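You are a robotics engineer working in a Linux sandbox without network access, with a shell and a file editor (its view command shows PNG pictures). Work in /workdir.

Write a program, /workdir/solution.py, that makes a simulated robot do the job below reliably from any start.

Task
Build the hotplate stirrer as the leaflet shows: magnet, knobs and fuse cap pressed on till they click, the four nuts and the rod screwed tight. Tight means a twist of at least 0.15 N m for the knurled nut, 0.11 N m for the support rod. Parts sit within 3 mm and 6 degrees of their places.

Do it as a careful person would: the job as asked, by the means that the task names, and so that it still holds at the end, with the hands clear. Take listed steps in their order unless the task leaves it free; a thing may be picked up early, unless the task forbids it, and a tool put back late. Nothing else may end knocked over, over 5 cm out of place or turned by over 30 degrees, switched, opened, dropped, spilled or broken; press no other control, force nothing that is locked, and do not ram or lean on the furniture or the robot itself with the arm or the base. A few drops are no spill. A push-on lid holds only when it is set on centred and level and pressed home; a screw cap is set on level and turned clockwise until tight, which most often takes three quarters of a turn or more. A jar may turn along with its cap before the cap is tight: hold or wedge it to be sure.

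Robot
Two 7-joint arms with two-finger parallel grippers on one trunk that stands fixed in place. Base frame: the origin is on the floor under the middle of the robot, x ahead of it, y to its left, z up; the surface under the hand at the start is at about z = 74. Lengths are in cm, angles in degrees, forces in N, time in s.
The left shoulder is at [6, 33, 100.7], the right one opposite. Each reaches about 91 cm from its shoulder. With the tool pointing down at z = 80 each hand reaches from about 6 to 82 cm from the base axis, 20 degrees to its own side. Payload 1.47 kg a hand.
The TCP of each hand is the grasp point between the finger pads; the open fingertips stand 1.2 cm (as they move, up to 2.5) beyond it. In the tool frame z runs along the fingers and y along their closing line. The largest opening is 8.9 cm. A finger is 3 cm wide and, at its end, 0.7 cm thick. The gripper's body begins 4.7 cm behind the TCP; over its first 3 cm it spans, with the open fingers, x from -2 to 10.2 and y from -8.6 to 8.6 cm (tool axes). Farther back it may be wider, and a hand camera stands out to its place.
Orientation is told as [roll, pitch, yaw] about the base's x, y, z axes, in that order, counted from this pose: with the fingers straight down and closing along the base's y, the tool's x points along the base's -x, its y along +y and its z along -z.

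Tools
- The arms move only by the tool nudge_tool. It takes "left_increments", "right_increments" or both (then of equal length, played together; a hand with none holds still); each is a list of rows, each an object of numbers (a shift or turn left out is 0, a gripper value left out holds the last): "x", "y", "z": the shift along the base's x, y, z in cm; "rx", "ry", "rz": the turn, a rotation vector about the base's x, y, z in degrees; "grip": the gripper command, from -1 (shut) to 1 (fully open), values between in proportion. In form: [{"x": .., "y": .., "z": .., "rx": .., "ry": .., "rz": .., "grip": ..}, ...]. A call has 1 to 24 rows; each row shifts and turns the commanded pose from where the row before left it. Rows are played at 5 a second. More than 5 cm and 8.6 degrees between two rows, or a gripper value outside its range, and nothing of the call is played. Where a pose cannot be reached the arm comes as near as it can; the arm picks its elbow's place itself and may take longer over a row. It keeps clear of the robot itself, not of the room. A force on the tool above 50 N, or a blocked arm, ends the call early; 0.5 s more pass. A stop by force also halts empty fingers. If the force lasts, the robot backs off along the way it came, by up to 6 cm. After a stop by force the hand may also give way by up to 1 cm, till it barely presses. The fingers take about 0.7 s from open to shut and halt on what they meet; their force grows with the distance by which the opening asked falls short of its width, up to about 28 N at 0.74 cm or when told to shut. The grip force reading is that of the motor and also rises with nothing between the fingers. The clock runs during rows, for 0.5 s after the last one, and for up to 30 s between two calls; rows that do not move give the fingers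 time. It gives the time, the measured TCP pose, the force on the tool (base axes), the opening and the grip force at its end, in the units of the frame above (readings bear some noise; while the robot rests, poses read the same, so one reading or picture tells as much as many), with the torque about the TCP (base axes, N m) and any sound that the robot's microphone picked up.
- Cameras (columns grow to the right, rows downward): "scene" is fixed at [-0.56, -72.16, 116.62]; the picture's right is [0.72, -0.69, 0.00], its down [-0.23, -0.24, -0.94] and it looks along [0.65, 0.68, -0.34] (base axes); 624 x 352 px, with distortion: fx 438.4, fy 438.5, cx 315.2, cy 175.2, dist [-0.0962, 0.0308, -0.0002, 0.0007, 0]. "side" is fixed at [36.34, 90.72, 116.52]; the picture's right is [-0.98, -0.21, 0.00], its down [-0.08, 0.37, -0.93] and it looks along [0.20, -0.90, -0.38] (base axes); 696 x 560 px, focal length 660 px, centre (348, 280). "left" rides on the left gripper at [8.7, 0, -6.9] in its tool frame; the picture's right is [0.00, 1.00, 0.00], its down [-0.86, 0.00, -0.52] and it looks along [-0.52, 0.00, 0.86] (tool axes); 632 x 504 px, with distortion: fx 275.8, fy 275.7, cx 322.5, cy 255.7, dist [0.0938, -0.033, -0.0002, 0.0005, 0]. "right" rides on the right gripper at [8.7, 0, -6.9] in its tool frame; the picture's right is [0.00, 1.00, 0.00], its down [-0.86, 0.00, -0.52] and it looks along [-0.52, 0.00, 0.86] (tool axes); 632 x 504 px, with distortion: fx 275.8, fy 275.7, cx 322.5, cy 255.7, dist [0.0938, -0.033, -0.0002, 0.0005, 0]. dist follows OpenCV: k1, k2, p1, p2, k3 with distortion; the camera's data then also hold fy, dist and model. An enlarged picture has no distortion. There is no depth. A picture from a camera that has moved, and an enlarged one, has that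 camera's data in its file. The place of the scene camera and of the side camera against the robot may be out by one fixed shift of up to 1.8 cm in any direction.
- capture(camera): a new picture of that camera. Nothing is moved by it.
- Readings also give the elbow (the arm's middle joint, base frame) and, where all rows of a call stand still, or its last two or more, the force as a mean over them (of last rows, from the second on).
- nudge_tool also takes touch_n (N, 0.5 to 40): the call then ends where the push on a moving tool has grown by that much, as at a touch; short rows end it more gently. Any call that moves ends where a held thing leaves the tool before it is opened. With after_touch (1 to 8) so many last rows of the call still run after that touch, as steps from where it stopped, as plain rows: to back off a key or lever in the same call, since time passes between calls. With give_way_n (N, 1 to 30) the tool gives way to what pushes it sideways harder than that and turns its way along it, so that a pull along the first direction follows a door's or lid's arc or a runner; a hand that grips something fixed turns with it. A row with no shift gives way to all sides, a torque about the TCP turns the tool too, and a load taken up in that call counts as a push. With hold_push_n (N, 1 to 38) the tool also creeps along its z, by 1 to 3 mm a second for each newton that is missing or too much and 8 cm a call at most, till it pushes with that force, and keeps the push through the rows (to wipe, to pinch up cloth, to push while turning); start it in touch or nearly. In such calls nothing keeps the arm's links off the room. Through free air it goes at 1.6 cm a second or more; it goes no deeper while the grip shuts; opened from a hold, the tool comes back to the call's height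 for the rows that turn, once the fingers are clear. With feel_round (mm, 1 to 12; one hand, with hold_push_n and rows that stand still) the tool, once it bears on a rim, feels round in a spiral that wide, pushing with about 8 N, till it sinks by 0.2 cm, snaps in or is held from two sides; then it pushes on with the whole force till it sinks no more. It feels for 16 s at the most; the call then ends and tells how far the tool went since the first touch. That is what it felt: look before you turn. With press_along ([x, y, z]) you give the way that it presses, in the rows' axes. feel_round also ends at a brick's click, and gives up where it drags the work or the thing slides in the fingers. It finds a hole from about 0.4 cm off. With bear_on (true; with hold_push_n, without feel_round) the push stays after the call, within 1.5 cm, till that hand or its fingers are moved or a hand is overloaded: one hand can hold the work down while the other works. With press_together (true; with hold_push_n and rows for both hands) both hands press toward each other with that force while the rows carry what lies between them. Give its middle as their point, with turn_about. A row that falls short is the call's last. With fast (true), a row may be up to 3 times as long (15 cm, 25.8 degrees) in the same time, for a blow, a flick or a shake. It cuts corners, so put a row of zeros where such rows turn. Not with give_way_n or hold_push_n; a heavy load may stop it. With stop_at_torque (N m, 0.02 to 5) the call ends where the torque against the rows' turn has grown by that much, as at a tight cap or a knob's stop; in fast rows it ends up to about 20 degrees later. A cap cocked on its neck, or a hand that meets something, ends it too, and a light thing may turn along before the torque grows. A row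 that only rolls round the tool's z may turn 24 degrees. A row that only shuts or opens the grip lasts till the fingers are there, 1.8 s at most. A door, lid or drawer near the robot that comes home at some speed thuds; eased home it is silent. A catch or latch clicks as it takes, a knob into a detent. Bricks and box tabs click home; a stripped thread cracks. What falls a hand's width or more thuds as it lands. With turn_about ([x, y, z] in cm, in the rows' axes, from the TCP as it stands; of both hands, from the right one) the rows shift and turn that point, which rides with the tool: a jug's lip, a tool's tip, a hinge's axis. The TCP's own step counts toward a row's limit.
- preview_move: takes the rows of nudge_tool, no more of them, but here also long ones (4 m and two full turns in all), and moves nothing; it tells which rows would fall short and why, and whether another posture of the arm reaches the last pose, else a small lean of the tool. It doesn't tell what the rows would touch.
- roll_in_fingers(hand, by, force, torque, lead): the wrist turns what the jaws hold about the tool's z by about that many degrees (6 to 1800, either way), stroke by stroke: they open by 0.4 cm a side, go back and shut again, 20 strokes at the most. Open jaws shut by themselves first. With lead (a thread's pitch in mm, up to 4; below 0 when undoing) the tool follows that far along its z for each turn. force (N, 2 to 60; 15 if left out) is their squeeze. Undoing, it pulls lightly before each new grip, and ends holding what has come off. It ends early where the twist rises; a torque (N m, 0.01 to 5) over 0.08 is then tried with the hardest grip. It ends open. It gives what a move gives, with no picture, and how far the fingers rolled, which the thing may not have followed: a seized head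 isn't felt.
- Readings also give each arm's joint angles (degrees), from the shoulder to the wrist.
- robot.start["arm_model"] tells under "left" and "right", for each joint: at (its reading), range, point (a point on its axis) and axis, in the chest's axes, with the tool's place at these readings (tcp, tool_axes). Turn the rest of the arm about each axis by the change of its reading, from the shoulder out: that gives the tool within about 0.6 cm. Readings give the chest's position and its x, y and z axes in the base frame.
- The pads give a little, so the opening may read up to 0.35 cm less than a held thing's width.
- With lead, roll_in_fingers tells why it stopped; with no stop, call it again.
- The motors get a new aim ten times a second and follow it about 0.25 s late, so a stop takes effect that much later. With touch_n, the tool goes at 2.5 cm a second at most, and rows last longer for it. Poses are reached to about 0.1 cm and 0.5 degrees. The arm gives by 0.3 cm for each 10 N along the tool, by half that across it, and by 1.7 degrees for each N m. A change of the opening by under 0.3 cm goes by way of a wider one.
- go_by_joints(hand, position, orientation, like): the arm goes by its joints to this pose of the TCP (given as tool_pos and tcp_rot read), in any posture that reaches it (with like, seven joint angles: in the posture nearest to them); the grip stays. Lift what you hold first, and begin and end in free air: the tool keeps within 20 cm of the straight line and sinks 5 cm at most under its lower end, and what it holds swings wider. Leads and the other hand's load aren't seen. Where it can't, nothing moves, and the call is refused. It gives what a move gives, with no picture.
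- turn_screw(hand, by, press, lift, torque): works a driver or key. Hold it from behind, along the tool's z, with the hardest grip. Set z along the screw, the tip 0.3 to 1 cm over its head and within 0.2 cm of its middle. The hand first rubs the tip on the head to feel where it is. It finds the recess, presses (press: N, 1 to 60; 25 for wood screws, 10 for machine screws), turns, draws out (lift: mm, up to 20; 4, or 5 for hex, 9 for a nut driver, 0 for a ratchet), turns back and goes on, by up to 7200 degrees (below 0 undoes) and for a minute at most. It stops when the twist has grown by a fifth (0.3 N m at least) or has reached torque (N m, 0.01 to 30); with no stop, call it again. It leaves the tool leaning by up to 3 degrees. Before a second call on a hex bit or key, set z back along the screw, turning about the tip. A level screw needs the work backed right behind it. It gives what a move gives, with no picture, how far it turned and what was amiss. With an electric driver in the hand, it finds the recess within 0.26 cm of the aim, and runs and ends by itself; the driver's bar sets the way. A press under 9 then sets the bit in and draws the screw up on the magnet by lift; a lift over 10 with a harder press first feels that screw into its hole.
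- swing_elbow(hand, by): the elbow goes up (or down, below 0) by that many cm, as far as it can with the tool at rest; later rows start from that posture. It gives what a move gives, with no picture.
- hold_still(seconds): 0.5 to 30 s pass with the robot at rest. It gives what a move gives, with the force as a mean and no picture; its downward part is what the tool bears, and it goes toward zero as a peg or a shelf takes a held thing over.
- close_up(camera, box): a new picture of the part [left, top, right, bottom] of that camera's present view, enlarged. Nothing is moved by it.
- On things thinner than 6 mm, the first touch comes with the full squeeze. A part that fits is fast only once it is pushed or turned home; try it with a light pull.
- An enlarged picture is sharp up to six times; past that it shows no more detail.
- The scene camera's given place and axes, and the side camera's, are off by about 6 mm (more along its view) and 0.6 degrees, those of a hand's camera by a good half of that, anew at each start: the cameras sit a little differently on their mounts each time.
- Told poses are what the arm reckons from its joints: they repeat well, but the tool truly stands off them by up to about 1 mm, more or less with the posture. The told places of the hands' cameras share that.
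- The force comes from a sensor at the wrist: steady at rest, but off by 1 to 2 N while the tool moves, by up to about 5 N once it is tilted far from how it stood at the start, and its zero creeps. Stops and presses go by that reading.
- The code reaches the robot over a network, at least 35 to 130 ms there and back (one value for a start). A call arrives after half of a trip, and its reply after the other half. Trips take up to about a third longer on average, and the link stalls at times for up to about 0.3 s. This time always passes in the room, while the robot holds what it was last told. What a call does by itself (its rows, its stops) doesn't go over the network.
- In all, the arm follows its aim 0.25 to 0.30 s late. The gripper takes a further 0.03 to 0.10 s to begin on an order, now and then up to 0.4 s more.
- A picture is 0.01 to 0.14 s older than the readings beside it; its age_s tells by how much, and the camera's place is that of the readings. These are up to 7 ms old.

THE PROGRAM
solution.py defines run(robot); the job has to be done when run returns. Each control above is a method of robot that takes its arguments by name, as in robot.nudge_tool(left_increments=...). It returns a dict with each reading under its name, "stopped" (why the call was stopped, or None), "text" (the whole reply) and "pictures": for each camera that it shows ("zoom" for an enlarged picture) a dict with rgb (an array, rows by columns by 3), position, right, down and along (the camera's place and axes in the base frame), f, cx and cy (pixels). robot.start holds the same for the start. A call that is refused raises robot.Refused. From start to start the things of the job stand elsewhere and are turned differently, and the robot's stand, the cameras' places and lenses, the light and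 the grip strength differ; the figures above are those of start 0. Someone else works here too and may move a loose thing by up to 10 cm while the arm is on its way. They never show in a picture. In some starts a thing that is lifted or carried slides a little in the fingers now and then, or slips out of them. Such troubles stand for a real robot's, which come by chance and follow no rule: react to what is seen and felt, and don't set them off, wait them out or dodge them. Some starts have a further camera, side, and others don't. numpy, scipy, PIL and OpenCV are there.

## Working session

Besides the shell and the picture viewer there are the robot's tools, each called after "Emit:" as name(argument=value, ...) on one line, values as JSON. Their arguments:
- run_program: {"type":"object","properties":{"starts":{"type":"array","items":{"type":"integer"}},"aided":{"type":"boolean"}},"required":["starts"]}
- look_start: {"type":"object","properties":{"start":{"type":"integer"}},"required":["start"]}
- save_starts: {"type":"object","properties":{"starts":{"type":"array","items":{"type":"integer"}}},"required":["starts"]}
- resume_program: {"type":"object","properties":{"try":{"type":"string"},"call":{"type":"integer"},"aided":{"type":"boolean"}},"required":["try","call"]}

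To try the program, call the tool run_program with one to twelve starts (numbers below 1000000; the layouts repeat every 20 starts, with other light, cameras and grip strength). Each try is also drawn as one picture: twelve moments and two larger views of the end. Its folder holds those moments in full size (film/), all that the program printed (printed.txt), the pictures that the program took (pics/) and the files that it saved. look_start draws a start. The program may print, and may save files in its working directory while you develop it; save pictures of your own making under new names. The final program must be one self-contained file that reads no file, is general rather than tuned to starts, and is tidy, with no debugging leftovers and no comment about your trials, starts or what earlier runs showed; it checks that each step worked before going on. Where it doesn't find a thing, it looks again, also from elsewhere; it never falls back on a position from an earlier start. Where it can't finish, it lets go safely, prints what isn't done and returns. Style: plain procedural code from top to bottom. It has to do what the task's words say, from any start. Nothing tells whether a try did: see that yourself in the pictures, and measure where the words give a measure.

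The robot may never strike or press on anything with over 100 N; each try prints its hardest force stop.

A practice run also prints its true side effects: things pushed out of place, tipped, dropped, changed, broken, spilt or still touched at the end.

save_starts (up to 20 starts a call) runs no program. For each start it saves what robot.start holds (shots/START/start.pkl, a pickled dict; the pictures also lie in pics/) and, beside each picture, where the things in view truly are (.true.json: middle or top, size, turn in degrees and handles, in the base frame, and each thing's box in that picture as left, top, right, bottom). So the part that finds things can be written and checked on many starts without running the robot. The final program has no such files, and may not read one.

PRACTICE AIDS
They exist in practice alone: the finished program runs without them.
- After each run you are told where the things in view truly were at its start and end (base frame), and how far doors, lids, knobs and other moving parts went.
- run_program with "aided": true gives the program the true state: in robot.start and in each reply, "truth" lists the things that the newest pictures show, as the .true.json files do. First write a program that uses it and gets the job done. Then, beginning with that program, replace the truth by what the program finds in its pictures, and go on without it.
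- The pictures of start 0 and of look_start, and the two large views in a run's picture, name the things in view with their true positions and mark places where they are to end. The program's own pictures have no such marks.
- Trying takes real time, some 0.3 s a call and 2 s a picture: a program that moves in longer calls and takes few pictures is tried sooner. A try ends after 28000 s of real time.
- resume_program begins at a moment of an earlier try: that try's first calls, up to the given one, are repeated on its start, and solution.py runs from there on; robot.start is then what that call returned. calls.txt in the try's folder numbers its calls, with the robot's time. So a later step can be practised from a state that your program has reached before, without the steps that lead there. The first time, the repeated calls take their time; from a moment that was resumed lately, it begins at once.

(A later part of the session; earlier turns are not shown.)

```bash
cd /workdir; cat src/20_fit.py; cat bundle.py ds.py
```

```text
# ---------------------------------------------------------------- poses

def turn(vector):
    """Rotation matrix of a rotation vector."""
    return Rotation.from_rotvec(np.array(vector, float), degrees=True).as_matrix()


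def turn_vector(matrix):
    return Rotation.from_matrix(matrix).as_rotvec(degrees=True)


def pose_of(position, axes=np.eye(3)):
    pose = np.eye(4)
    pose[:3, :3], pose[:3, 3] = axes, position
    return pose


def flat_pose(x, y, z, yaw=0.0):
    return pose_of([x, y, z], turn([0, 0, yaw]))


def shifted(pose, shift):
    return pose_of(pose[:3, 3] + shift, pose[:3, :3])


def carry(pose, points):
    """Points given in the frame of a pose, in the base frame."""
    return np.asarray(points, float) @ pose[:3, :3].T + pose[:3, 3]


def local(pose, points):
    """Points of the base frame, in the frame of a pose."""
    return (np.asarray(points, float) - pose[:3, 3]) @ pose[:3, :3]


def heading(vector):
    return np.degrees(np.arctan2(vector[1], vector[0]))


def direction(angle):
    return np.array([np.cos(np.radians(angle)), np.sin(np.radians(angle)), 0.0])


def tilt_of(pose):
    return np.degrees(np.arccos(np.clip(pose[2, 2], -1, 1)))


def wrapped(angle, period=360.0):
    return (angle + period / 2) % period - period / 2


def gap(a, b):
    """Distance of two points, seen from above."""
    return np.hypot(a[0] - b[0], a[1] - b[1])


# ---------------------------------------------------------------- fitting shapes to pictures

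def make_view(picture, mount_error=np.eye(4)):
    """A picture with its camera's pose, corrected by how the camera really sits."""
    told = pose_of(picture['position'], np.column_stack([picture['right'], picture['down'], picture['along']]))
    told[:3, :3] = Rotation.from_matrix(told[:3, :3]).as_matrix()
    rgb = np.asarray(picture['rgb'], np.uint8)
    lab = cv2.cvtColor(rgb.astype(np.float32) / 255, cv2.COLOR_RGB2Lab) * np.float32([1, 1.3, 1.3])
    return dict(camera=told @ mount_error, f=picture['f'], centre=np.array([picture['cx'], picture['cy']]),
                rgb=rgb, lab=cv2.GaussianBlur(lab, (0, 0), 1.0), hidden_by=[])


def project(view, points):
    """Pixels of points, and the pixels that a cm spans there."""
    seen = local(view['camera'], points)
    scale = view['f'] / np.maximum(seen[..., 2], 1.0)
    return seen[..., :2] * scale[..., None] + view['centre'], scale


def on_level(view, pixels, z):
    """Where the rays through pixels meet the level z."""
    flat = (np.asarray(pixels, float) - view['centre']) / view['f']
    rays = np.concatenate([flat, np.ones_like(flat[..., :1])], -1) @ view['camera'][:3, :3].T
    eye = view['camera'][:3, 3]
    return eye + rays * ((z - eye[2]) / np.minimum(rays[..., 2:], -1e-3))


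def sample(image, pixels):
    """Image values at a two-dimensional array of pixels."""
    return cv2.remap(image, pixels.astype(np.float32), None, cv2.INTER_LINEAR, borderMode=cv2.BORDER_REPLICATE)


def in_picture(view, pixels, border=3):
    rows, columns = view['rgb'].shape[:2]
    return ((pixels > border) & (pixels < [columns - 1 - border, rows - 1 - border])).all(-1)


def behind(shape, pose, points, eye, margin):
    """Which points the solids of a shape, grown by a margin, hide from the eye."""
    start = local(pose, points)
    ray = local(pose, eye) - start + 1e-9
    length = np.linalg.norm(ray, axis=1)
    hidden = np.zeros(len(start), bool)
    for x0, x1, y0, y1, z0, z1 in shape.get('blocks', ()):
        a = (np.array([x0, y0, z0]) - margin - start) / ray
        b = (np.array([x1, y1, z1]) + margin - start) / ray
        enter = np.maximum(np.minimum(a, b).max(1), 0.3 / length)
        hidden |= enter < np.minimum(np.maximum(a, b).min(1), 1)
    for x, y, radius, z0, z1 in shape.get('posts', ()):
        off = start[:, :2] - [x, y]
        square = (ray[:, :2] ** 2).sum(1)
        middle = -(off * ray[:, :2]).sum(1) / square
        half = np.sqrt(np.maximum(middle ** 2 - ((off ** 2).sum(1) - (radius + margin) ** 2) / square, 0))
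        a, b = (z0 - margin - start[:, 2]) / ray[:, 2], (z1 + margin - start[:, 2]) / ray[:, 2]
        enter = np.maximum(np.maximum(middle - half, np.minimum(a, b)), 0.3 / length)
        hidden |= enter < np.minimum(np.minimum(middle + half, np.maximum(a, b)), 1)
    return hidden


def outline(shape, eye):
    """Points and tangents along all the edges of a shape, for an eye given in the shape's frame."""
    step = shape['step']
    lines = [(np.array(line[:3], float), np.array(line[3:], float)) for line in shape.get('lines', ())]
    points, tangents = [], []
    for x, y, radius, z in shape.get('rings', ()):
        angle = np.linspace(0, 2 * np.pi, max(16, int(6.3 * radius / step)), endpoint=False)
        points.append(np.column_stack([x + radius * np.cos(angle), y + radius * np.sin(angle), 0 * angle + z]))
        tangents.append(np.column_stack([-np.sin(angle), np.cos(angle), 0 * angle]))
    for x0, x1, y0, y1, z, corner in shape.get('frames', ()):
        lines += [(np.array([x0 + corner, y, z]), np.array([x1 - corner, y, z])) for y in (y0, y1)]
        lines += [(np.array([x, y0 + corner, z]), np.array([x, y1 - corner, z])) for x in (x0, x1)]
    for x, y, radius, z0, z1 in shape.get('posts', ()):
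        toward = eye[:2] - [x, y]
        spread = np.degrees(np.arccos(min(1.0, radius / (np.hypot(*toward) + 1e-6))))
        for side in (-1, 1):
            foot = np.array([x, y, 0]) + radius * direction(heading(toward) + side * spread)
            lines.append((foot + [0, 0, z0], foot + [0, 0, z1]))
    for a, b in lines:
        count = max(3, int(np.linalg.norm(b - a) / step))
        points.append(a + np.outer((np.arange(count) + 0.5) / count, b - a))
        tangents.append(np.tile((b - a) / np.linalg.norm(b - a), (count, 1)))
    return np.concatenate(points), np.concatenate(tangents)


def visible_edges(view, shape, pose):
    """The edge points of a shape that a view can show, in the base frame, with their normals in the picture."""
    eye = view['camera'][:3, 3]
    points, tangents = outline(shape, local(pose, eye))
    points, tangents = carry(pose, points), tangents @ pose[:3, :3].T
    pixels = project(view, points)[0]
    shown = in_picture(view, pixels) & ~behind(shape, pose, points, eye, -0.03)
    for other, other_pose in view['hidden_by']:
        shown &= ~behind(other, other_pose, points, eye, 0.1)
    along = project(view, points + 0.01 * tangents)[0] - pixels
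    normals = along[:, ::-1] * [1, -1] / (np.linalg.norm(along, axis=1, keepdims=True) + 1e-12)
    return points[shown], normals[shown], shown


def nearest_edges(view, points, normals, reach):
    """For each point, how far along its normal the likeliest edge lies (cm), and how clear that edge is (0 to 1)."""
    pixels, scale = project(view, points)
    half = int(np.clip(2 * reach * np.median(scale), 3, 60))
    steps = np.arange(-half - 1, half + 2)
    line = pixels[:, None] + steps[:, None] * normals[:, None]
    across = 1.5 * normals[:, None, ::-1] * [1, -1]
    profile = (sample(view['lab'], line - across) + sample(view['lab'], line) + sample(view['lab'], line + across)) / 3
    slope = np.linalg.norm(profile[:, 2:] - profile[:, :-2], axis=2) / 2
    before, here, after = slope[:, :-2], slope[:, 1:-1], slope[:, 2:]
    nearness = np.exp(-0.5 * (steps[2:-2] / np.maximum(reach * scale, 1.5)[:, None]) ** 2)
    merit = np.where((here >= before) & (here > after), here / (here + 1.5) * nearness, 0)
    pick = np.arange(len(points)), merit.argmax(1)
    bend = np.maximum(2 * here[pick] - before[pick] - after[pick], 1e-6)
    offset = steps[2:-2][pick[1]] + np.clip((after[pick] - before[pick]) / (2 * bend), -0.5, 0.5)
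    clear = np.clip((here[pick] - 0.25) / 0.6, 0, 1) * (merit[pick] > 0)
    return offset / scale, clear


def fit(views, shape, guess, slack, reach=0.3, axes=np.eye(3)):
    """Moves a shape onto the edges in the views. Gives its pose, and the share of its edges that were found.

    slack tells how far the pose may be off the guess: three shifts and three turns, along the given axes.
    """
    pose = guess.copy()
    frame = np.kron(np.eye(2), axes.T)
    stiffness = frame.T @ np.diag(1 / np.r_[slack[:3], np.radians(slack[3:])] ** 2) @ frame
    found = []
    for width in np.r_[np.geomspace(reach, shape['rough'], 7), [shape['rough']] * 2]:
        strain = np.r_[pose[:3, 3] - guess[:3, 3], np.radians(turn_vector(pose[:3, :3] @ guess[:3, :3].T))]
        matrix, vector, found = stiffness.copy(), -stiffness @ strain, []
        for view in views:
            points, normals, _ = visible_edges(view, shape, pose)
            if len(points) < 6:
                continue
            offset, clear = nearest_edges(view, points, normals, width)
            seen = local(view['camera'], points)
            push = np.column_stack([normals, -(normals * seen[:, :2]).sum(1) / seen[:, 2]]) @ view['camera'][:3, :3].T
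            rows = np.column_stack([push, np.cross(points - pose[:3, 3], push)])
            grain = max(shape['rough'], 0.8 / np.median(project(view, points)[1]))
            weight = clear / (1 + (offset / max(width, grain)) ** 2) ** 2 / (1.5 * grain) ** 2
            matrix += rows.T @ (rows * weight[:, None])
            vector += rows.T @ (weight * offset)
            found += list(clear * (np.abs(offset) < 1.3 * grain))
        step = np.linalg.solve(matrix, vector)
        pose = pose_of(pose[:3, 3] + step[:3], turn(np.degrees(step[3:])) @ pose[:3, :3])
    return pose, (np.mean(found) if len(found) >= 15 else 0.0)


def edge_field(view, blur):
    """The direction of the edges at each pixel, as a doubled angle, smeared over some pixels."""
    lab = cv2.GaussianBlur(view['lab'], (0, 0), max(0.5, blur / 3))
    dx, dy = cv2.Sobel(lab, -1, 1, 0, scale=0.125), cv2.Sobel(lab, -1, 0, 1, scale=0.125)
    xx, yy, xy = (dx * dx).sum(2), (dy * dy).sum(2), (dx * dy).sum(2)
    field = np.dstack([xx - yy, 2 * xy]) / (xx + yy + 0.5)[..., None]
    return cv2.GaussianBlur(field, (0, 0), blur)


def scan(view, shape, guesses, span, step):
    """Slides each guess over a level grid; gives the best place of each as (score, pose), the best first."""
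    scale = project(view, guesses[0][:3, 3])[1]
    field = edge_field(view, max(0.7, 0.5 * step * scale))
    ticks = np.arange(-span, span + step / 2, step)
    shifts = np.array([[x, y, 0] for x in ticks for y in ticks])
    results = []
    for guess in guesses:
        points, normals, _ = visible_edges(view, shape, guess)
        if len(points) < 10:
            continue
        few = slice(None, None, 1 + len(points) // 200)
        points, normals = points[few], normals[few]
        pixels = project(view, points + shifts[:, None])[0]
        doubled = np.column_stack([normals[:, 0] ** 2 - normals[:, 1] ** 2, 2 * normals[:, 0] * normals[:, 1]])
        scores = ((sample(field, pixels) * doubled).sum(2) * in_picture(view, pixels)).mean(1)
        results.append((scores.max(), shifted(guess, shifts[scores.argmax()])))
    return sorted(results, key=lambda result: -result[0])
"""offline refinement of shape parameters"""
import numpy as np, cv2
from scipy.optimize import least_squares
def load_src(*names):
    import glob; g={}
    for f in sorted(glob.glob('/workdir/src/*.py')):
        if not names or any(n in f for n in names) or '00_' in f: exec(compile(open(f).read(),f,'exec'),g)
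    return g
def draw(V,view,items,scale=1):
    im=(255*(view['rgb']/255.)**.7).astype(np.uint8)
    if scale!=1: im=cv2.resize(im,None,fx=scale,fy=scale,interpolation=cv2.INTER_CUBIC)
    for shape,pose in items:
        P,N,_=V['visible_edges'](view,shape,pose)
        if len(P)<3: continue
        off,cl=V['nearest_edges'](view,P,N,shape['rough']); px,sc=V['project'](view,P)
        for p,o,c,s in zip(px,off,cl,sc):
            ok=c>.5 and abs(o)<1.3*max(shape['rough'],.8/s)
            cv2.circle(im,tuple(int(v) for v in np.round(((p+.5)*scale-.5)*8)),9,(0,255,0) if ok else (255,0,255),-1,cv2.LINE_AA,3)
    return im
def refine(V,build,theta,sig,obs,widths=(.15,.1,.06,.04,.04,.03)):
    """build(theta,ob)->shape; obs: dicts views,pose,guess,slack. Sample counts are frozen by a tiny step."""
    keys=list(theta); th=np.array([theta[k] for k in keys],float); th0=th.copy(); sg=np.array([sig.get(k,sig['*']) for k in keys])
    for w in widths:
        H=np.diag(1/sg**2); g=-(th-th0)/sg**2; sup=[]
        for ob in obs:
            pose=ob['pose']
            sl=np.r_[ob['slack'][:3],np.radians(ob['slack'][3:])]; guess=ob['guess']
            A=np.diag(1/sl**2); a=-A@np.r_[pose[:3,3]-guess[:3,3],np.radians(V['turn_vector'](pose[:3,:3]@guess[:3,:3].T))]
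            B=np.zeros((6,len(th))); 
            for view in ob['views']:
                sh=build(dict(zip(keys,th)),view); P,N,shown=V['visible_edges'](view,sh,pose)
                if len(P)<6: continue
                off,cl=V['nearest_edges'](view,P,N,w); seen=V['local'](view['camera'],P)
                push=np.column_stack([N,-(N*seen[:,:2]).sum(1)/seen[:,2]])@view['camera'][:3,:3].T
                J=np.column_stack([push,np.cross(P-pose[:3,3],push)]); eye=V['local'](pose,view['camera'][:3,3]); P0=V['outline'](sh,eye)[0]
                K=[]
                for i in range(len(th)):
                    for e in (1e-6,-1e-6):
                        t=th.copy(); t[i]+=e; P1=V['outline'](build(dict(zip(keys,t)),view),eye)[0]
                        if len(P1)==len(P0): break
                    K.append((((P1-P0)[shown]/e)@pose[:3,:3].T*push).sum(1) if len(P1)==len(P0) else 0*off)
                K=np.array(K).T; gr=max(sh['rough'],w*.7); wt=cl/(1+(off/max(w,sh['rough']))**2)**2/(1.5*gr)**2
                A+=J.T@(J*wt[:,None]); a+=J.T@(wt*off); B+=J.T@(K*wt[:,None]); H+=K.T@(K*wt[:,None]); g+=K.T@(wt*off)
                sup.append(np.mean(cl*(abs(off)<1.3*sh['rough'])))
            Ai=np.linalg.inv(A); H-=B.T@Ai@B; g-=B.T@Ai@a; ob['_']=(Ai,a,B)
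        d=np.linalg.solve(H,g); th=th+d
        for ob in obs:
            Ai,a,B=ob['_']; s=Ai@(a-B@d); p=ob['pose']
            ob['pose']=V['pose_of'](p[:3,3]+s[:3],V['turn'](np.degrees(s[3:]))@p[:3,:3])
    sd=np.sqrt(np.diag(np.linalg.inv(H)))
    print('support %.2f'%np.mean(sup),' '.join('%s=%.3f(%.3f)'%(k,v,s) for k,v,s in zip(keys,th,sd)))
    return dict(zip(keys,th))
import pickle, glob, json, numpy as np, os
from PIL import Image
from devlib import rot
STARTS=[0,1,2,4,7,8,10,11,13,14,15,16]
def loadpic(f):
    p=json.load(open(f[:-4]+'.json'))
    for k in ('position','right','down','along'): p[k]=np.array(p[k])
    p['rgb']=np.array(Image.open(f).convert('RGB')); p['file']=f
    return p
def files(s):
    d=f'/workdir/runs/008_start{s}'
    L=pickle.load(open(d+'/log.pkl','rb')); fs=sorted(glob.glob(d+'/pics/*_zoom.png'))
    assert len(L)==len(fs),(s,len(L),len(fs))
    return list(zip(L,fs))
def get(s,tag=None):
    out=[]
    for l,f in files(s):
        if tag is None or l['tag'] in (tag if isinstance(tag,(tuple,list)) else [tag]):
            p=loadpic(f); p.update(l); p['R']=rot(*l['rot']); p['start']=s; out.append(p)
    return out
def truth(s): return pickle.load(open(f'/workdir/runs/008_start{s}/truth.pkl','rb'))
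def sheet(ims,out='tmp/m.png',cols=3,scale=1.0,flip=True,labels=None):
    from PIL import ImageDraw
    h,w=[int(v*scale) for v in ims[0].shape[:2]]
    W=Image.new('RGB',(w*min(cols,len(ims)),h*((len(ims)+cols-1)//cols)))
    for i,a in enumerate(ims):
        m=Image.fromarray(a)
        if flip: m=m.rotate(180)
        k=min(w/m.width,h/m.height); m=m.resize((int(m.width*k),int(m.height*k)),Image.LANCZOS)
        if labels: ImageDraw.Draw(m).text((3,3),str(labels[i]),fill='yellow')
        W.paste(m,((i%cols)*w,(i//cols)*h))
    W.save(out)
```

```bash
cd /workdir; cat t_obj.py t_fing1.py
```

```text
import sys,pickle
from ds import *; from bundle import *
np.set_printoptions(precision=2,suppress=True,linewidth=200)
V=load_src('10_','20_'); M=pickle.load(open('mounts.pkl','rb'))
def hand_shape(W):
    w=W/2; tip=np.sqrt(5.5**2-(w-.89)**2)-2.96; B=[]
    for s in (-1,1):
        for x,a,b,z0,z1 in ((1.6,0,.7,-3.6,.1),(.8,.7,1.4,-4.5,-.9),(1.0,0,2.5,-8,-3.4)):
            B.append((-x,x,*sorted((s*(w+a),s*(w+b))),tip+z0,tip+z1))
    return dict(blocks=B+[(-3,3,-4.6,4.6,-12,-4.7)])
GAUGE=np.array([-.05,0,-.28])
def view(p):
    v=V['make_view'](p,M[p['start'],p['hand']]); v['camera'][:3,3]+=p['R']@GAUGE; v['hidden_by']=[(hand_shape(p['width']),V['pose_of'](p['pos'],p['R']))]; v['p']=p; return v
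TAG=dict(housing='housing',spacer='ceramic spacer',knob=('red knob','blue knob'),cap='fuse cap',magnet='ring magnet',motor='stirrer motor',fuse='fuse',board='circuit board',panel='control panel',shield='heat shield',heater='heater plate',top='white top plate',nut='nut',rod=('rod',))
def cases(name,maxtilt=0):
    for s in STARTS:
        T=truth(s)
        for p in get(s,TAG[name]):
            if name in('nut','rod'): yield p,None; continue
            t=min(T,key=lambda t:np.linalg.norm(np.array(t['centre'])-p['P']))
            if t['tilt']<=maxtilt: yield p,t
def tpose(t): return V['flat_pose'](*t['centre'][:2],t['foot_top_z'][0],t['yaw']+90)
def calib(name,build,th,sig={'*':.1},n=16,rad=.15,zs=.05,show=6,scale=1):
    obs=[]
    for p,t in cases(name):
        v=view(p)
        if t: g=tpose(t)
        elif name=='nut':
            r=[V['scan'](v,build(th,v),[V['flat_pose'](*p['P'][:2],z)],1,.06)[0] for z in (74,74.6)]; r=[V['fit']([v],build(th,v),q,[1,1,.02,20,20,1],.1) for _,q in r]; g,sc=max(r,key=lambda a:a[1])
            if V['tilt_of'](g)>3 or sc<.6: continue
            g=V['flat_pose'](*g[:2,3],74 if g[2,3]<74.3 else 74.6)
        else: g=V['scan'](v,build(th,v),[V['flat_pose'](*p['P'][:2],74.8)],1.5,.06)[0][1]
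        pose,sc=V['fit']([v],build(th,v),V['scan'](v,build(th,v),[g],.48,.06)[0][1],[.2,.2,zs,.2,.2,1],rad)
        obs.append(dict(views=[v],pose=pose,guess=g,slack=np.array([.15,.15,zs,.2,.2,1])))
        if len(obs)>=n: break
    for k in range(2): th=refine(V,build,th,sig,obs,widths=(.1,.07,.05,.04,.03) if k==0 else (.04,.03,.03))
    E=np.array([(o['pose'][:3,3]-o['guess'][:3,3])@o['views'][0]['p']['R'] for o in obs]); print(name,len(obs),'tool-frame err mean',E.mean(0),'sd',E.std(0))
    return [draw(V,o['views'][0],[(build(th,o['views'][0]),o['pose'])],scale) for o in obs[::max(1,len(obs)//show)][:show]]
from ds import *; from bundle import *
import pickle
np.set_printoptions(precision=2,suppress=True,linewidth=200)
V=load_src('10_','20_')
def build(t,view):
    W=view['w']; w=W/2; L=[]
    w=4.44+t['w8'] if W>8.7 else w
    tip=np.sqrt(5.5**2-(w-.89)**2)-2.96
    for s in (-1,1):
        L+=[(t['xo'],s*(w+t['yo']),tip-.15,t['xo'],s*(w+t['yo2']),tip-1.0),
            (t['xo'],s*(w+.25),tip,t['xo'],s*(w+.55),tip),
            (1.1,s*(w+t['yp']),tip+t['zp'],-1.1,s*(w+t['yp']),tip+t['zp']),
            (-t['xp'],s*(w+t['yp']),tip-.5,-t['xp'],s*(w+t['yp']),tip-3.4),
            (t['x2'],s*(w+t['y2']),tip-1.5,t['x2'],s*(w+t['y3']),tip-3.0)]
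    return dict(step=.1,rough=.02,lines=L)
th=dict(xo=1.6,yo=.71,yo2=.71,yp=0,zp=0.1,xp=1.48,x2=.8,y2=1.4,y3=1.4,w8=0)
if __name__=='__main__':
  obs=[]
  for s in STARTS:
    A=get(s)
    for h in ('left','right'):
        P=[p for p in A if p['hand']==h and p['tag'] in ('fingers','heat shield','heater plate','white top plate','rodtop','circuit board','control panel','stirrer motor','housing')]
        vs=[]; st=pickle.load(open(f'shots/{s}/start.pkl','rb')); C0=np.linalg.inv(V['pose_of'](st[h+'_tool_pos'],rot(*st[h+'_tcp_rot'])))@V['make_view'](st['pictures'][h])['camera']
        for p in P:
            v=V['make_view'](p); v['camera']=C0; v['w']=p['width']; v['tag']=p['tag']; del v['rgb']; v['rgb']=np.empty((504,632,0)); v['lab']=v['lab'].astype(np.float16).astype(np.float32) if 0 else v['lab']
            if p['tag']!='housing': vs.append(v)
        C=np.mean([v['camera'] for v in vs],0)
        if s<5: print(s,h,C[:3,3],C[:3,2]*100)
        sh=build(th,vs[0]); g=[V['scan'](vs[0],sh,[V['pose_of']([0,0,dz])],1.2,.06)[0] for dz in np.arange(-1.1,1.2,.1)]
        r=[V['fit']([vs[0]],sh,q,[.4,.4,.4,.3,.3,.3],.08) for _,q in sorted(g,key=lambda a:-a[0])[:4]]
        pose,sc=max(r,key=lambda a:a[1]); obs.append(dict(views=vs,pose=pose,guess=np.eye(4),slack=np.array([.4,.4,.4,.5,.5,.5]),key=(s,h)))
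  th=refine(V,build,th,{'*':.1,'yp':.02},obs,widths=(.1,.06,.06,.04,.03,.02,.02))
  th=refine(V,build,th,{'*':.1,'yp':.02},obs,widths=(.06,.04,.03,.02,.02))
  for ob in obs:
    p1,s1=V['fit'](ob['views'][:1],build(th,ob['views'][0]),ob['pose'],[.4,.4,.4,.5,.5,.5],.05)
    print(ob['key'],ob['pose'][:3,3],V['turn_vector'](ob['pose'][:3,:3]),'single',p1[:3,3]-ob['pose'][:3,3],V['turn_vector'](p1[:3,:3]@ob['pose'][:3,:3].T),round(s1,2))
  print(np.mean([o['pose'][:3,3] for o in obs],0),np.mean([V['turn_vector'](o['pose'][:3,:3]) for o in obs],0))
  pickle.dump({o['key']:np.linalg.inv(o['views'][0]['camera'])@np.linalg.inv(o['pose'])@o['views'][0]['camera'] for o in obs},open('mounts.pkl','wb'))
  ims=[]
  for ob in obs[8:10]:
    P=[p for p in get(ob['key'][0]) if p['hand']==ob['key'][1] and p['tag'] in [v['tag'] for v in ob['views']]]
    for v,p in list(zip(ob['views'],P))[:4]:
        v['rgb']=p['rgb']; ims.append(draw(V,v,[(build(th,v),ob['pose'])],1.5)[350:])
  sheet(ims,cols=2,flip=False)
```

```bash
cd /workdir; cat devlib.py protolib.py kin.py; cat truth.py
```

```text
import numpy as np, cv2, pickle, time
from scipy.spatial.transform import Rotation as Rot
R0 = np.diag([-1., 1., -1.])
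def rot(roll=0, pitch=0, yaw=0):
    return Rot.from_euler('xyz', [roll, pitch, yaw], degrees=True).as_matrix() @ R0
S = {}
def upd(r):
    for k, v in r.items():
        if k.startswith(('left', 'right', 'time')): S[k] = v
    return r
def pose(h):
    return np.array(S[h+'_tool_pos']), rot(*S[h+'_tcp_rot'])
def rows_to(h, p, R, step=4.5, ang=8.):
    p0, Ra = pose(h)
    d = np.array(p, float) - p0
    w = Rot.from_matrix(R @ Ra.T).as_rotvec(degrees=True)
    n = int(max(1, np.ceil(np.linalg.norm(d)/step), np.ceil(np.linalg.norm(w)/ang)))
    return [dict(zip(('x','y','z','rx','ry','rz'), map(float, np.r_[d, w]/n))) for _ in range(n)]
def move(robot, h, p, R=None, grip=None, step=4.5, ang=8., **kw):
    if R is None: R = pose(h)[1]
    rows = rows_to(h, p, R, step, ang)
    if grip is not None: rows[0]['grip'] = grip
    for i in range(0, len(rows), 24):
        r = upd(robot.nudge_tool(**{h+'_increments': rows[i:i+24]}, **kw))
        if r['stopped']: print('STOP', r['stopped']); break
    return r
def project(pic, P):
    P = np.atleast_2d(P) - pic['position']
    x = P @ pic['right'] / (P @ pic['along']); y = P @ pic['down'] / (P @ pic['along'])
    if 'dist' in pic:
        k = pic['dist']; r2 = x*x + y*y; s = 1 + k[0]*r2 + k[1]*r2*r2
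        x, y = x*s, y*s
    return np.c_[pic['f']*x + pic['cx'], pic['f']*y + pic['cy']]
CAM = np.array([8.7, 0, -6.9]); AL = np.array([-0.517, 0, 0.856])
def viewpose(P, R, dist):
    return np.array(P) - dist*(R @ AL) - R @ CAM
def campic(h):
    p, R = pose(h)
    return dict(position=p + R @ CAM, right=R[:,1], down=R @ np.array([-0.856,0,-0.517]), along=R @ AL, f=275.8, cx=322.5, cy=255.7, dist=[0.0938,-0.033])
def zoom(robot, h, P, rad):
    c = campic(h); u = project(c, P)[0]
    s = max(42, 275.8*rad/((np.array(P)-c['position']) @ c['along']))
    box = [int(u[0]-s*1.254), int(u[1]-s), int(u[0]+s*1.254), int(u[1]+s)]
    box = [max(0,box[0]), max(0,box[1]), min(632,box[2]), min(504,box[3])]
    return robot.close_up(camera=h, box=box)['pictures']['zoom']
T0=time.time()
def show(tag,h,r):
    print(tag, r.get('time_s'), round(time.time()-T0), r[h+'_tool_pos'], r[h+'_tcp_rot'], 'F', r.get(h+'_mean force',r[h+'_ft_force']), r[h+'_torque'], 'w', r[h+'_width'], r[h+'_finger_force'], [round(v) for v in r[h+'_joint angles']], (r['stopped'] or '')[:60], [l for l in r['text'].split('\n') if not l.startswith(('left','right','time','chest','stopped'))])
def side(th,hd):
    h=np.array([np.cos(np.radians(hd)),np.sin(np.radians(hd)),0]); t=np.radians(th)
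    z=h*np.cos(t)-np.array([0,0,np.sin(t)]); x=np.array([h[1],-h[0],0])
    return np.c_[x,np.cross(z,x),z],h
def euler(R): return Rot.from_matrix(R@R0).as_euler('xyz',degrees=True).tolist()
SC=dict(position=np.array([36.34,90.72,116.52]),right=np.array([-0.9769,-0.2137,0]),down=np.array([-0.081,0.3702,-0.9254]),along=np.array([0.1977,-0.904,-0.379]),f=659.7,cx=348,cy=280)
def sz(robot,P,s,names=()):
    u=project(SC,P)[0]; r=robot.close_up(camera='side',box=[max(0,int(u[0]-s*1.24)),max(0,int(u[1]-s)),min(696,int(u[0]+s*1.24)),min(560,int(u[1]+s))])
    print([(t['name'],t['centre'],t['yaw'],t['tilt']) for t in r.get('truth',[]) if t['name'] in names])
LOG=[]
def G(w): return float(np.clip(w/4.44-1,-1,1))
def tipl(w): return float(np.interp(w,[0,1.79,3.56,5.29,7.08,8.88],[2.5,2.54,2.45,2.24,1.83,1.23]))
def brief(tag,h,r):
    ex=[l[:150] for l in r['text'].split('\n') if not l.startswith(('left','right','time','chest','stopped'))]
    print(tag,r.get('time_s'),r[h+'_tool_pos'],r[h+'_tcp_rot'],'F',r.get(h+'_mean force',r[h+'_ft_force']),'w',r[h+'_width'],(r['stopped'] or '')[:70],ex)
def nud(robot,h,rows,**kw): return upd(robot.nudge_tool(**{h+'_increments':rows},**kw))
def snap(robot,h,tag,P=None,rad=3,box=None):
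    z=robot.close_up(camera=h,box=box) if box else None
    if z is None:
        c=campic(h); u=project(c,P)[0]; s=min(250,max(42,275.8*rad/((np.array(P)-c['position'])@c['along'])))
        u=np.clip(u,[s*1.254,s],[632-s*1.254,504-s]); z=robot.close_up(camera=h,box=[u[0]-s*1.254+.01,u[1]-s+.01,u[0]+s*1.254-.01,u[1]+s-.01])
    LOG.append(dict(tag=tag,hand=h,pos=S[h+'_tool_pos'],rot=S[h+'_tcp_rot'],width=S[h+'_width'],truth=z.get('truth')))
    pickle.dump(LOG,open('log.pkl','wb'))
    return z.get('truth',[])
def tp(T,*names): print('   T',[(t['name'][-7:],t['centre'],t['yaw'],t['tilt']) for t in T if t['name'] in names])
def settle(robot,h,p,R):
    for k in range(3):
        p0,Ra=pose(h)
        if np.linalg.norm(p0-p)<.06 and np.degrees(Rot.from_matrix(R@Ra.T).magnitude())<.5: break
        move(robot,h,p,R)
def travel(robot,h,p,R,top,grip=None):
    p0=pose(h)[0]
    if top-p0[2]>1: move(robot,h,[p0[0],p0[1],top])
    move(robot,h,[p[0],p[1],max(top,p[2])],R,grip=grip); move(robot,h,p,R)
def pick(robot,h,xy,tipz,w,yaw,top=93):
    R=rot(0,0,yaw); p=np.array([xy[0],xy[1],tipz+tipl(w)])
    travel(robot,h,p+[0,0,2],R,top,G(w+1.6)); move(robot,h,p,R); settle(robot,h,p,R)
    r=nud(robot,h,[dict(grip=-1)]); brief('grip',h,r)
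    return pose(h)[0]
def insert(robot,h,tag,xy,z,yaw,depth,push=8,top=93,feel=True,rad=3):
    R=rot(0,0,yaw); p=np.array([xy[0],xy[1],z+.8])
    travel(robot,h,p,R,top); settle(robot,h,p,R)
    T=snap(robot,h,'hover '+tag,p-[0,0,3.6],rad); tp(T,tag)
    n=int(np.ceil((depth+1.3)/.25)); r=nud(robot,h,[dict(z=-(depth+1.3)/min(n,24))]*min(n,24),touch_n=4); brief('touch',h,r)
    if feel and pose(h)[0][2]>z-.25:
        r=nud(robot,h,[{}]*3,hold_push_n=push,feel_round=4); brief('feel',h,r)
    else:
        r=nud(robot,h,[{}]*5,hold_push_n=push); brief('push',h,r)
    T=snap(robot,h,'in '+tag,pose(h)[0]-[0,0,3],rad); tp(T,tag)
def release(robot,h,tag,up=5,rad=3,more=1.2):
    p=pose(h)[0]; r=nud(robot,h,[dict(grip=G(S[h+'_width']+more))]); r2=move(robot,h,p+[0,0,up]); brief('rel',h,r2)
    T=snap(robot,h,'after '+tag,p-[0,0,3],rad); tp(T,tag,'hotplate housing'); return T
def press(robot,h,tag,xy,z,f=35):
    move(robot,h,[xy[0],xy[1],z+2.5+1],grip=-1); nud(robot,h,[dict(grip=-1)])
    r=nud(robot,h,[dict(z=-.15)]*16,touch_n=4); brief('ptouch',h,r)
    for ff in (12,20,28,f):
        r=nud(robot,h,[{}]*4,hold_push_n=ff); brief('press%d'%ff,h,r)
    p=pose(h)[0]; move(robot,h,p+[0,0,5],grip=0); tp(snap(robot,h,'pressed '+tag,p-[0,0,3],3),tag)
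H0=np.array([55.9,2.0])
def drag(robot,dx):
    h='right'; R=rot(0,0,-90); p=np.array([55.9-5.1,2,79.8])
    travel(robot,h,p,R,93,G(3.1)); nud(robot,h,[dict(grip=-1)]); move(robot,h,p+[dx-.15,0,0],R,step=.6)
    nud(robot,h,[dict(grip=G(3))]); move(robot,h,p+[dx,0,14],R)
    T=snap(robot,h,'housing',[52,2,78],14); t=[t for t in T if t['name']=='hotplate housing'][0]; print(t)
    a=np.radians(t['yaw']+90); c=np.array(t['centre'][:2]); M=np.array([[np.cos(a),-np.sin(a)],[np.sin(a),np.cos(a)]])
    return (lambda u,v: c+M@[u,v]), np.degrees(a)
def ins2(robot,h,tag,xy,z,yaw,depth,push=8,top=93,rad=3,feel=3):
    R=rot(0,0,yaw); p=np.array([xy[0],xy[1],z+.5])
    travel(robot,h,p,R,top); settle(robot,h,p,R)
    T=snap(robot,h,'hover '+tag,p-[0,0,3.6],rad); tp(T,tag)
    n=int(np.ceil((depth+.8)/.12)); r=nud(robot,h,[dict(z=-(depth+.8)/min(n,24))]*min(n,24),touch_n=2.5); brief('touch',h,r)
    if feel and pose(h)[0][2]>z-.25:
        r=nud(robot,h,[{}]*3,hold_push_n=push,feel_round=feel); brief('feel',h,r)
    else:
        r=nud(robot,h,[{}]*5,hold_push_n=push); brief('push',h,r)
    T=snap(robot,h,'in '+tag,pose(h)[0]-[0,0,3],rad); tp(T,tag)
def screw(robot,h,tag,by,torque,lead,force=15,n=3):
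    for k in range(n):
        r=upd(robot.roll_in_fingers(hand=h,by=by,force=force,torque=torque,lead=lead)); brief('roll',h,r); print('   ',r['stopped'])
        tp(snap(robot,h,'roll '+tag,pose(h)[0]-[0,0,2.5],3),tag)
import numpy as np, pickle
from scipy.spatial.transform import Rotation as Rot
from devlib import rot
s=pickle.load(open('/workdir/shots/0/start.pkl','rb'))
def rod(a,t):
    K=np.array([[0,-a[2],a[1]],[a[2],0,-a[0]],[-a[1],a[0],0]]); return np.eye(3)+np.sin(t)*K+(1-np.cos(t))*K@K
def fk(h,q):
    m=s['arm_model'][h]; R=np.eye(3); t=np.array([0,0,100.7]); P=[];A=[]
    for p,a,d in zip(np.array(m['point']),np.array(m['axis']),np.radians(np.array(q)-m['at'])):
        P.append(R@p+t); A.append(R@a); r=rod(a/np.linalg.norm(a),d); t=t+R@(p-r@p); R=R@r
    return R@m['tcp']+t, R@np.array(m['tool_axes']).T, np.array(P), np.array(A)
if __name__=='__main__':
    np.set_printoptions(precision=1,suppress=True)
    for q in ([81.8, -100.7, -120.6, 137.8, -63.1, 2.5, -147.5],[81.9, -81.3, -118.8, 142.5, -61.9, 2.5, -137.4],[0,0,0,0,0,0,0]):
        p,R,P,A=fk('left',q); print(p,R[:,2]); print(P[2:]); 
    p,R,P,A=fk('left',[0]*7); print(P,A,R); p,R,P,A=fk('right',[0]*7); print(p,P,A,R)
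def ik(h,p,R,q0,up=1.0,n=150):
    q=np.array(q0,float); lim=np.array(s['arm_model'][h]['range'])
    for i in range(n):
        pp,RR,P,A=fk(h,q)
        e=np.r_[(p-pp)/30,Rot.from_matrix(R@RR.T).as_rotvec()]
        J=np.r_[np.cross(A,pp-P).T/30,A.T]
        Ji=J.T@np.linalg.inv(J@J.T+1e-4*np.eye(6))
        g=np.zeros(7); g[:3]=np.cross(A[:3],P[3]-P[:3])[:,2]/30*up
        dq=Ji@e+(np.eye(7)-Ji@J)@g*0.2*(i<n-20)
        q=np.clip(q+np.degrees(dq)*min(1,0.2/np.abs(dq).max()),lim[:,0],lim[:,1])
    return q,np.abs(e).max()
def side(th,hd):
    h=np.array([np.cos(np.radians(hd)),np.sin(np.radians(hd)),0]); t=np.radians(th)
    z=h*np.cos(t)-np.array([0,0,np.sin(t)]); x=np.array([h[1],-h[0],0])
    return np.c_[x,np.cross(z,x),z],h
def allik(h,p,R,n=72):
    """closed form over the wrist-offset angle q7"""
    out=[]; sg=-1 if h=='left' else 1
    S=np.array([6,33*-sg,100.7]); lim=np.array(s['arm_model'][h]['range'])
    L1=np.hypot(5.25,29.3); L2=np.hypot(7.75,34.25)
    Rz=lambda t:rod(np.array([0,0,sg]),t); Ry=lambda t:rod(np.array([0,1.,0]),t)
    Z=np.diag([-1.,-1,1]); 
    for q7 in np.radians(np.linspace(-174,174,n)):
        R6=R@Z.T@Rz(q7).T
        W=p-R6@np.array([-7.6,0,24.7]); a6=R6[:,1]; d=np.linalg.norm(W-S)
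        if d>L1+L2-1e-3 or d<10: continue
        g=np.arccos((d*d-L1*L1-L2*L2)/(2*L1*L2)); q4=g+np.arctan2(5.25,29.3)+np.arctan2(7.75,34.25)
        v=Ry(q4).T@np.array([5.25,0,29.3])+[-7.75,0,34.25]
        u=(W-S)/d; c=v[2]/d
        t=a6-u*(a6@u); k=-c*(a6@u)/np.linalg.norm(t); t/=np.linalg.norm(t); m=1-c*c-k*k
        if m<0: continue
        for sgn in (1,-1):
            a5=c*u+k*t+sgn*np.sqrt(m)*np.cross(u,t)
            x4=((W-S)-v[2]*a5)/v[0]; R4=np.c_[x4,np.cross(a5,x4),a5]
            R3=R4@Ry(q4).T; e=Rot.from_matrix(R3).as_euler('ZYZ')
            M=R4.T@R6; q5=np.arctan2(-M[0,1],M[1,1]); q6=np.arctan2(-M[2,0],M[2,2])
            for ee in (e,np.array([e[0]+np.pi,-e[1],e[2]+np.pi])):
                q=np.degrees([sg*ee[0],ee[1],sg*ee[2],q4,sg*q5,q6,q7]); q=(q+180)%360-180
                if ((q>lim[:,0])&(q<lim[:,1])).all(): out.append(q)
    return out
import json,glob,pickle
def truth(i):
    out=[]
    for f in glob.glob(f'/workdir/shots/{i}/pics/*.true.json'):
        for t in json.load(open(f))['things']:
            if not any(o['name']==t['name'] and o['centre']==t['centre'] for o in out): out.append(t)
    return out
```

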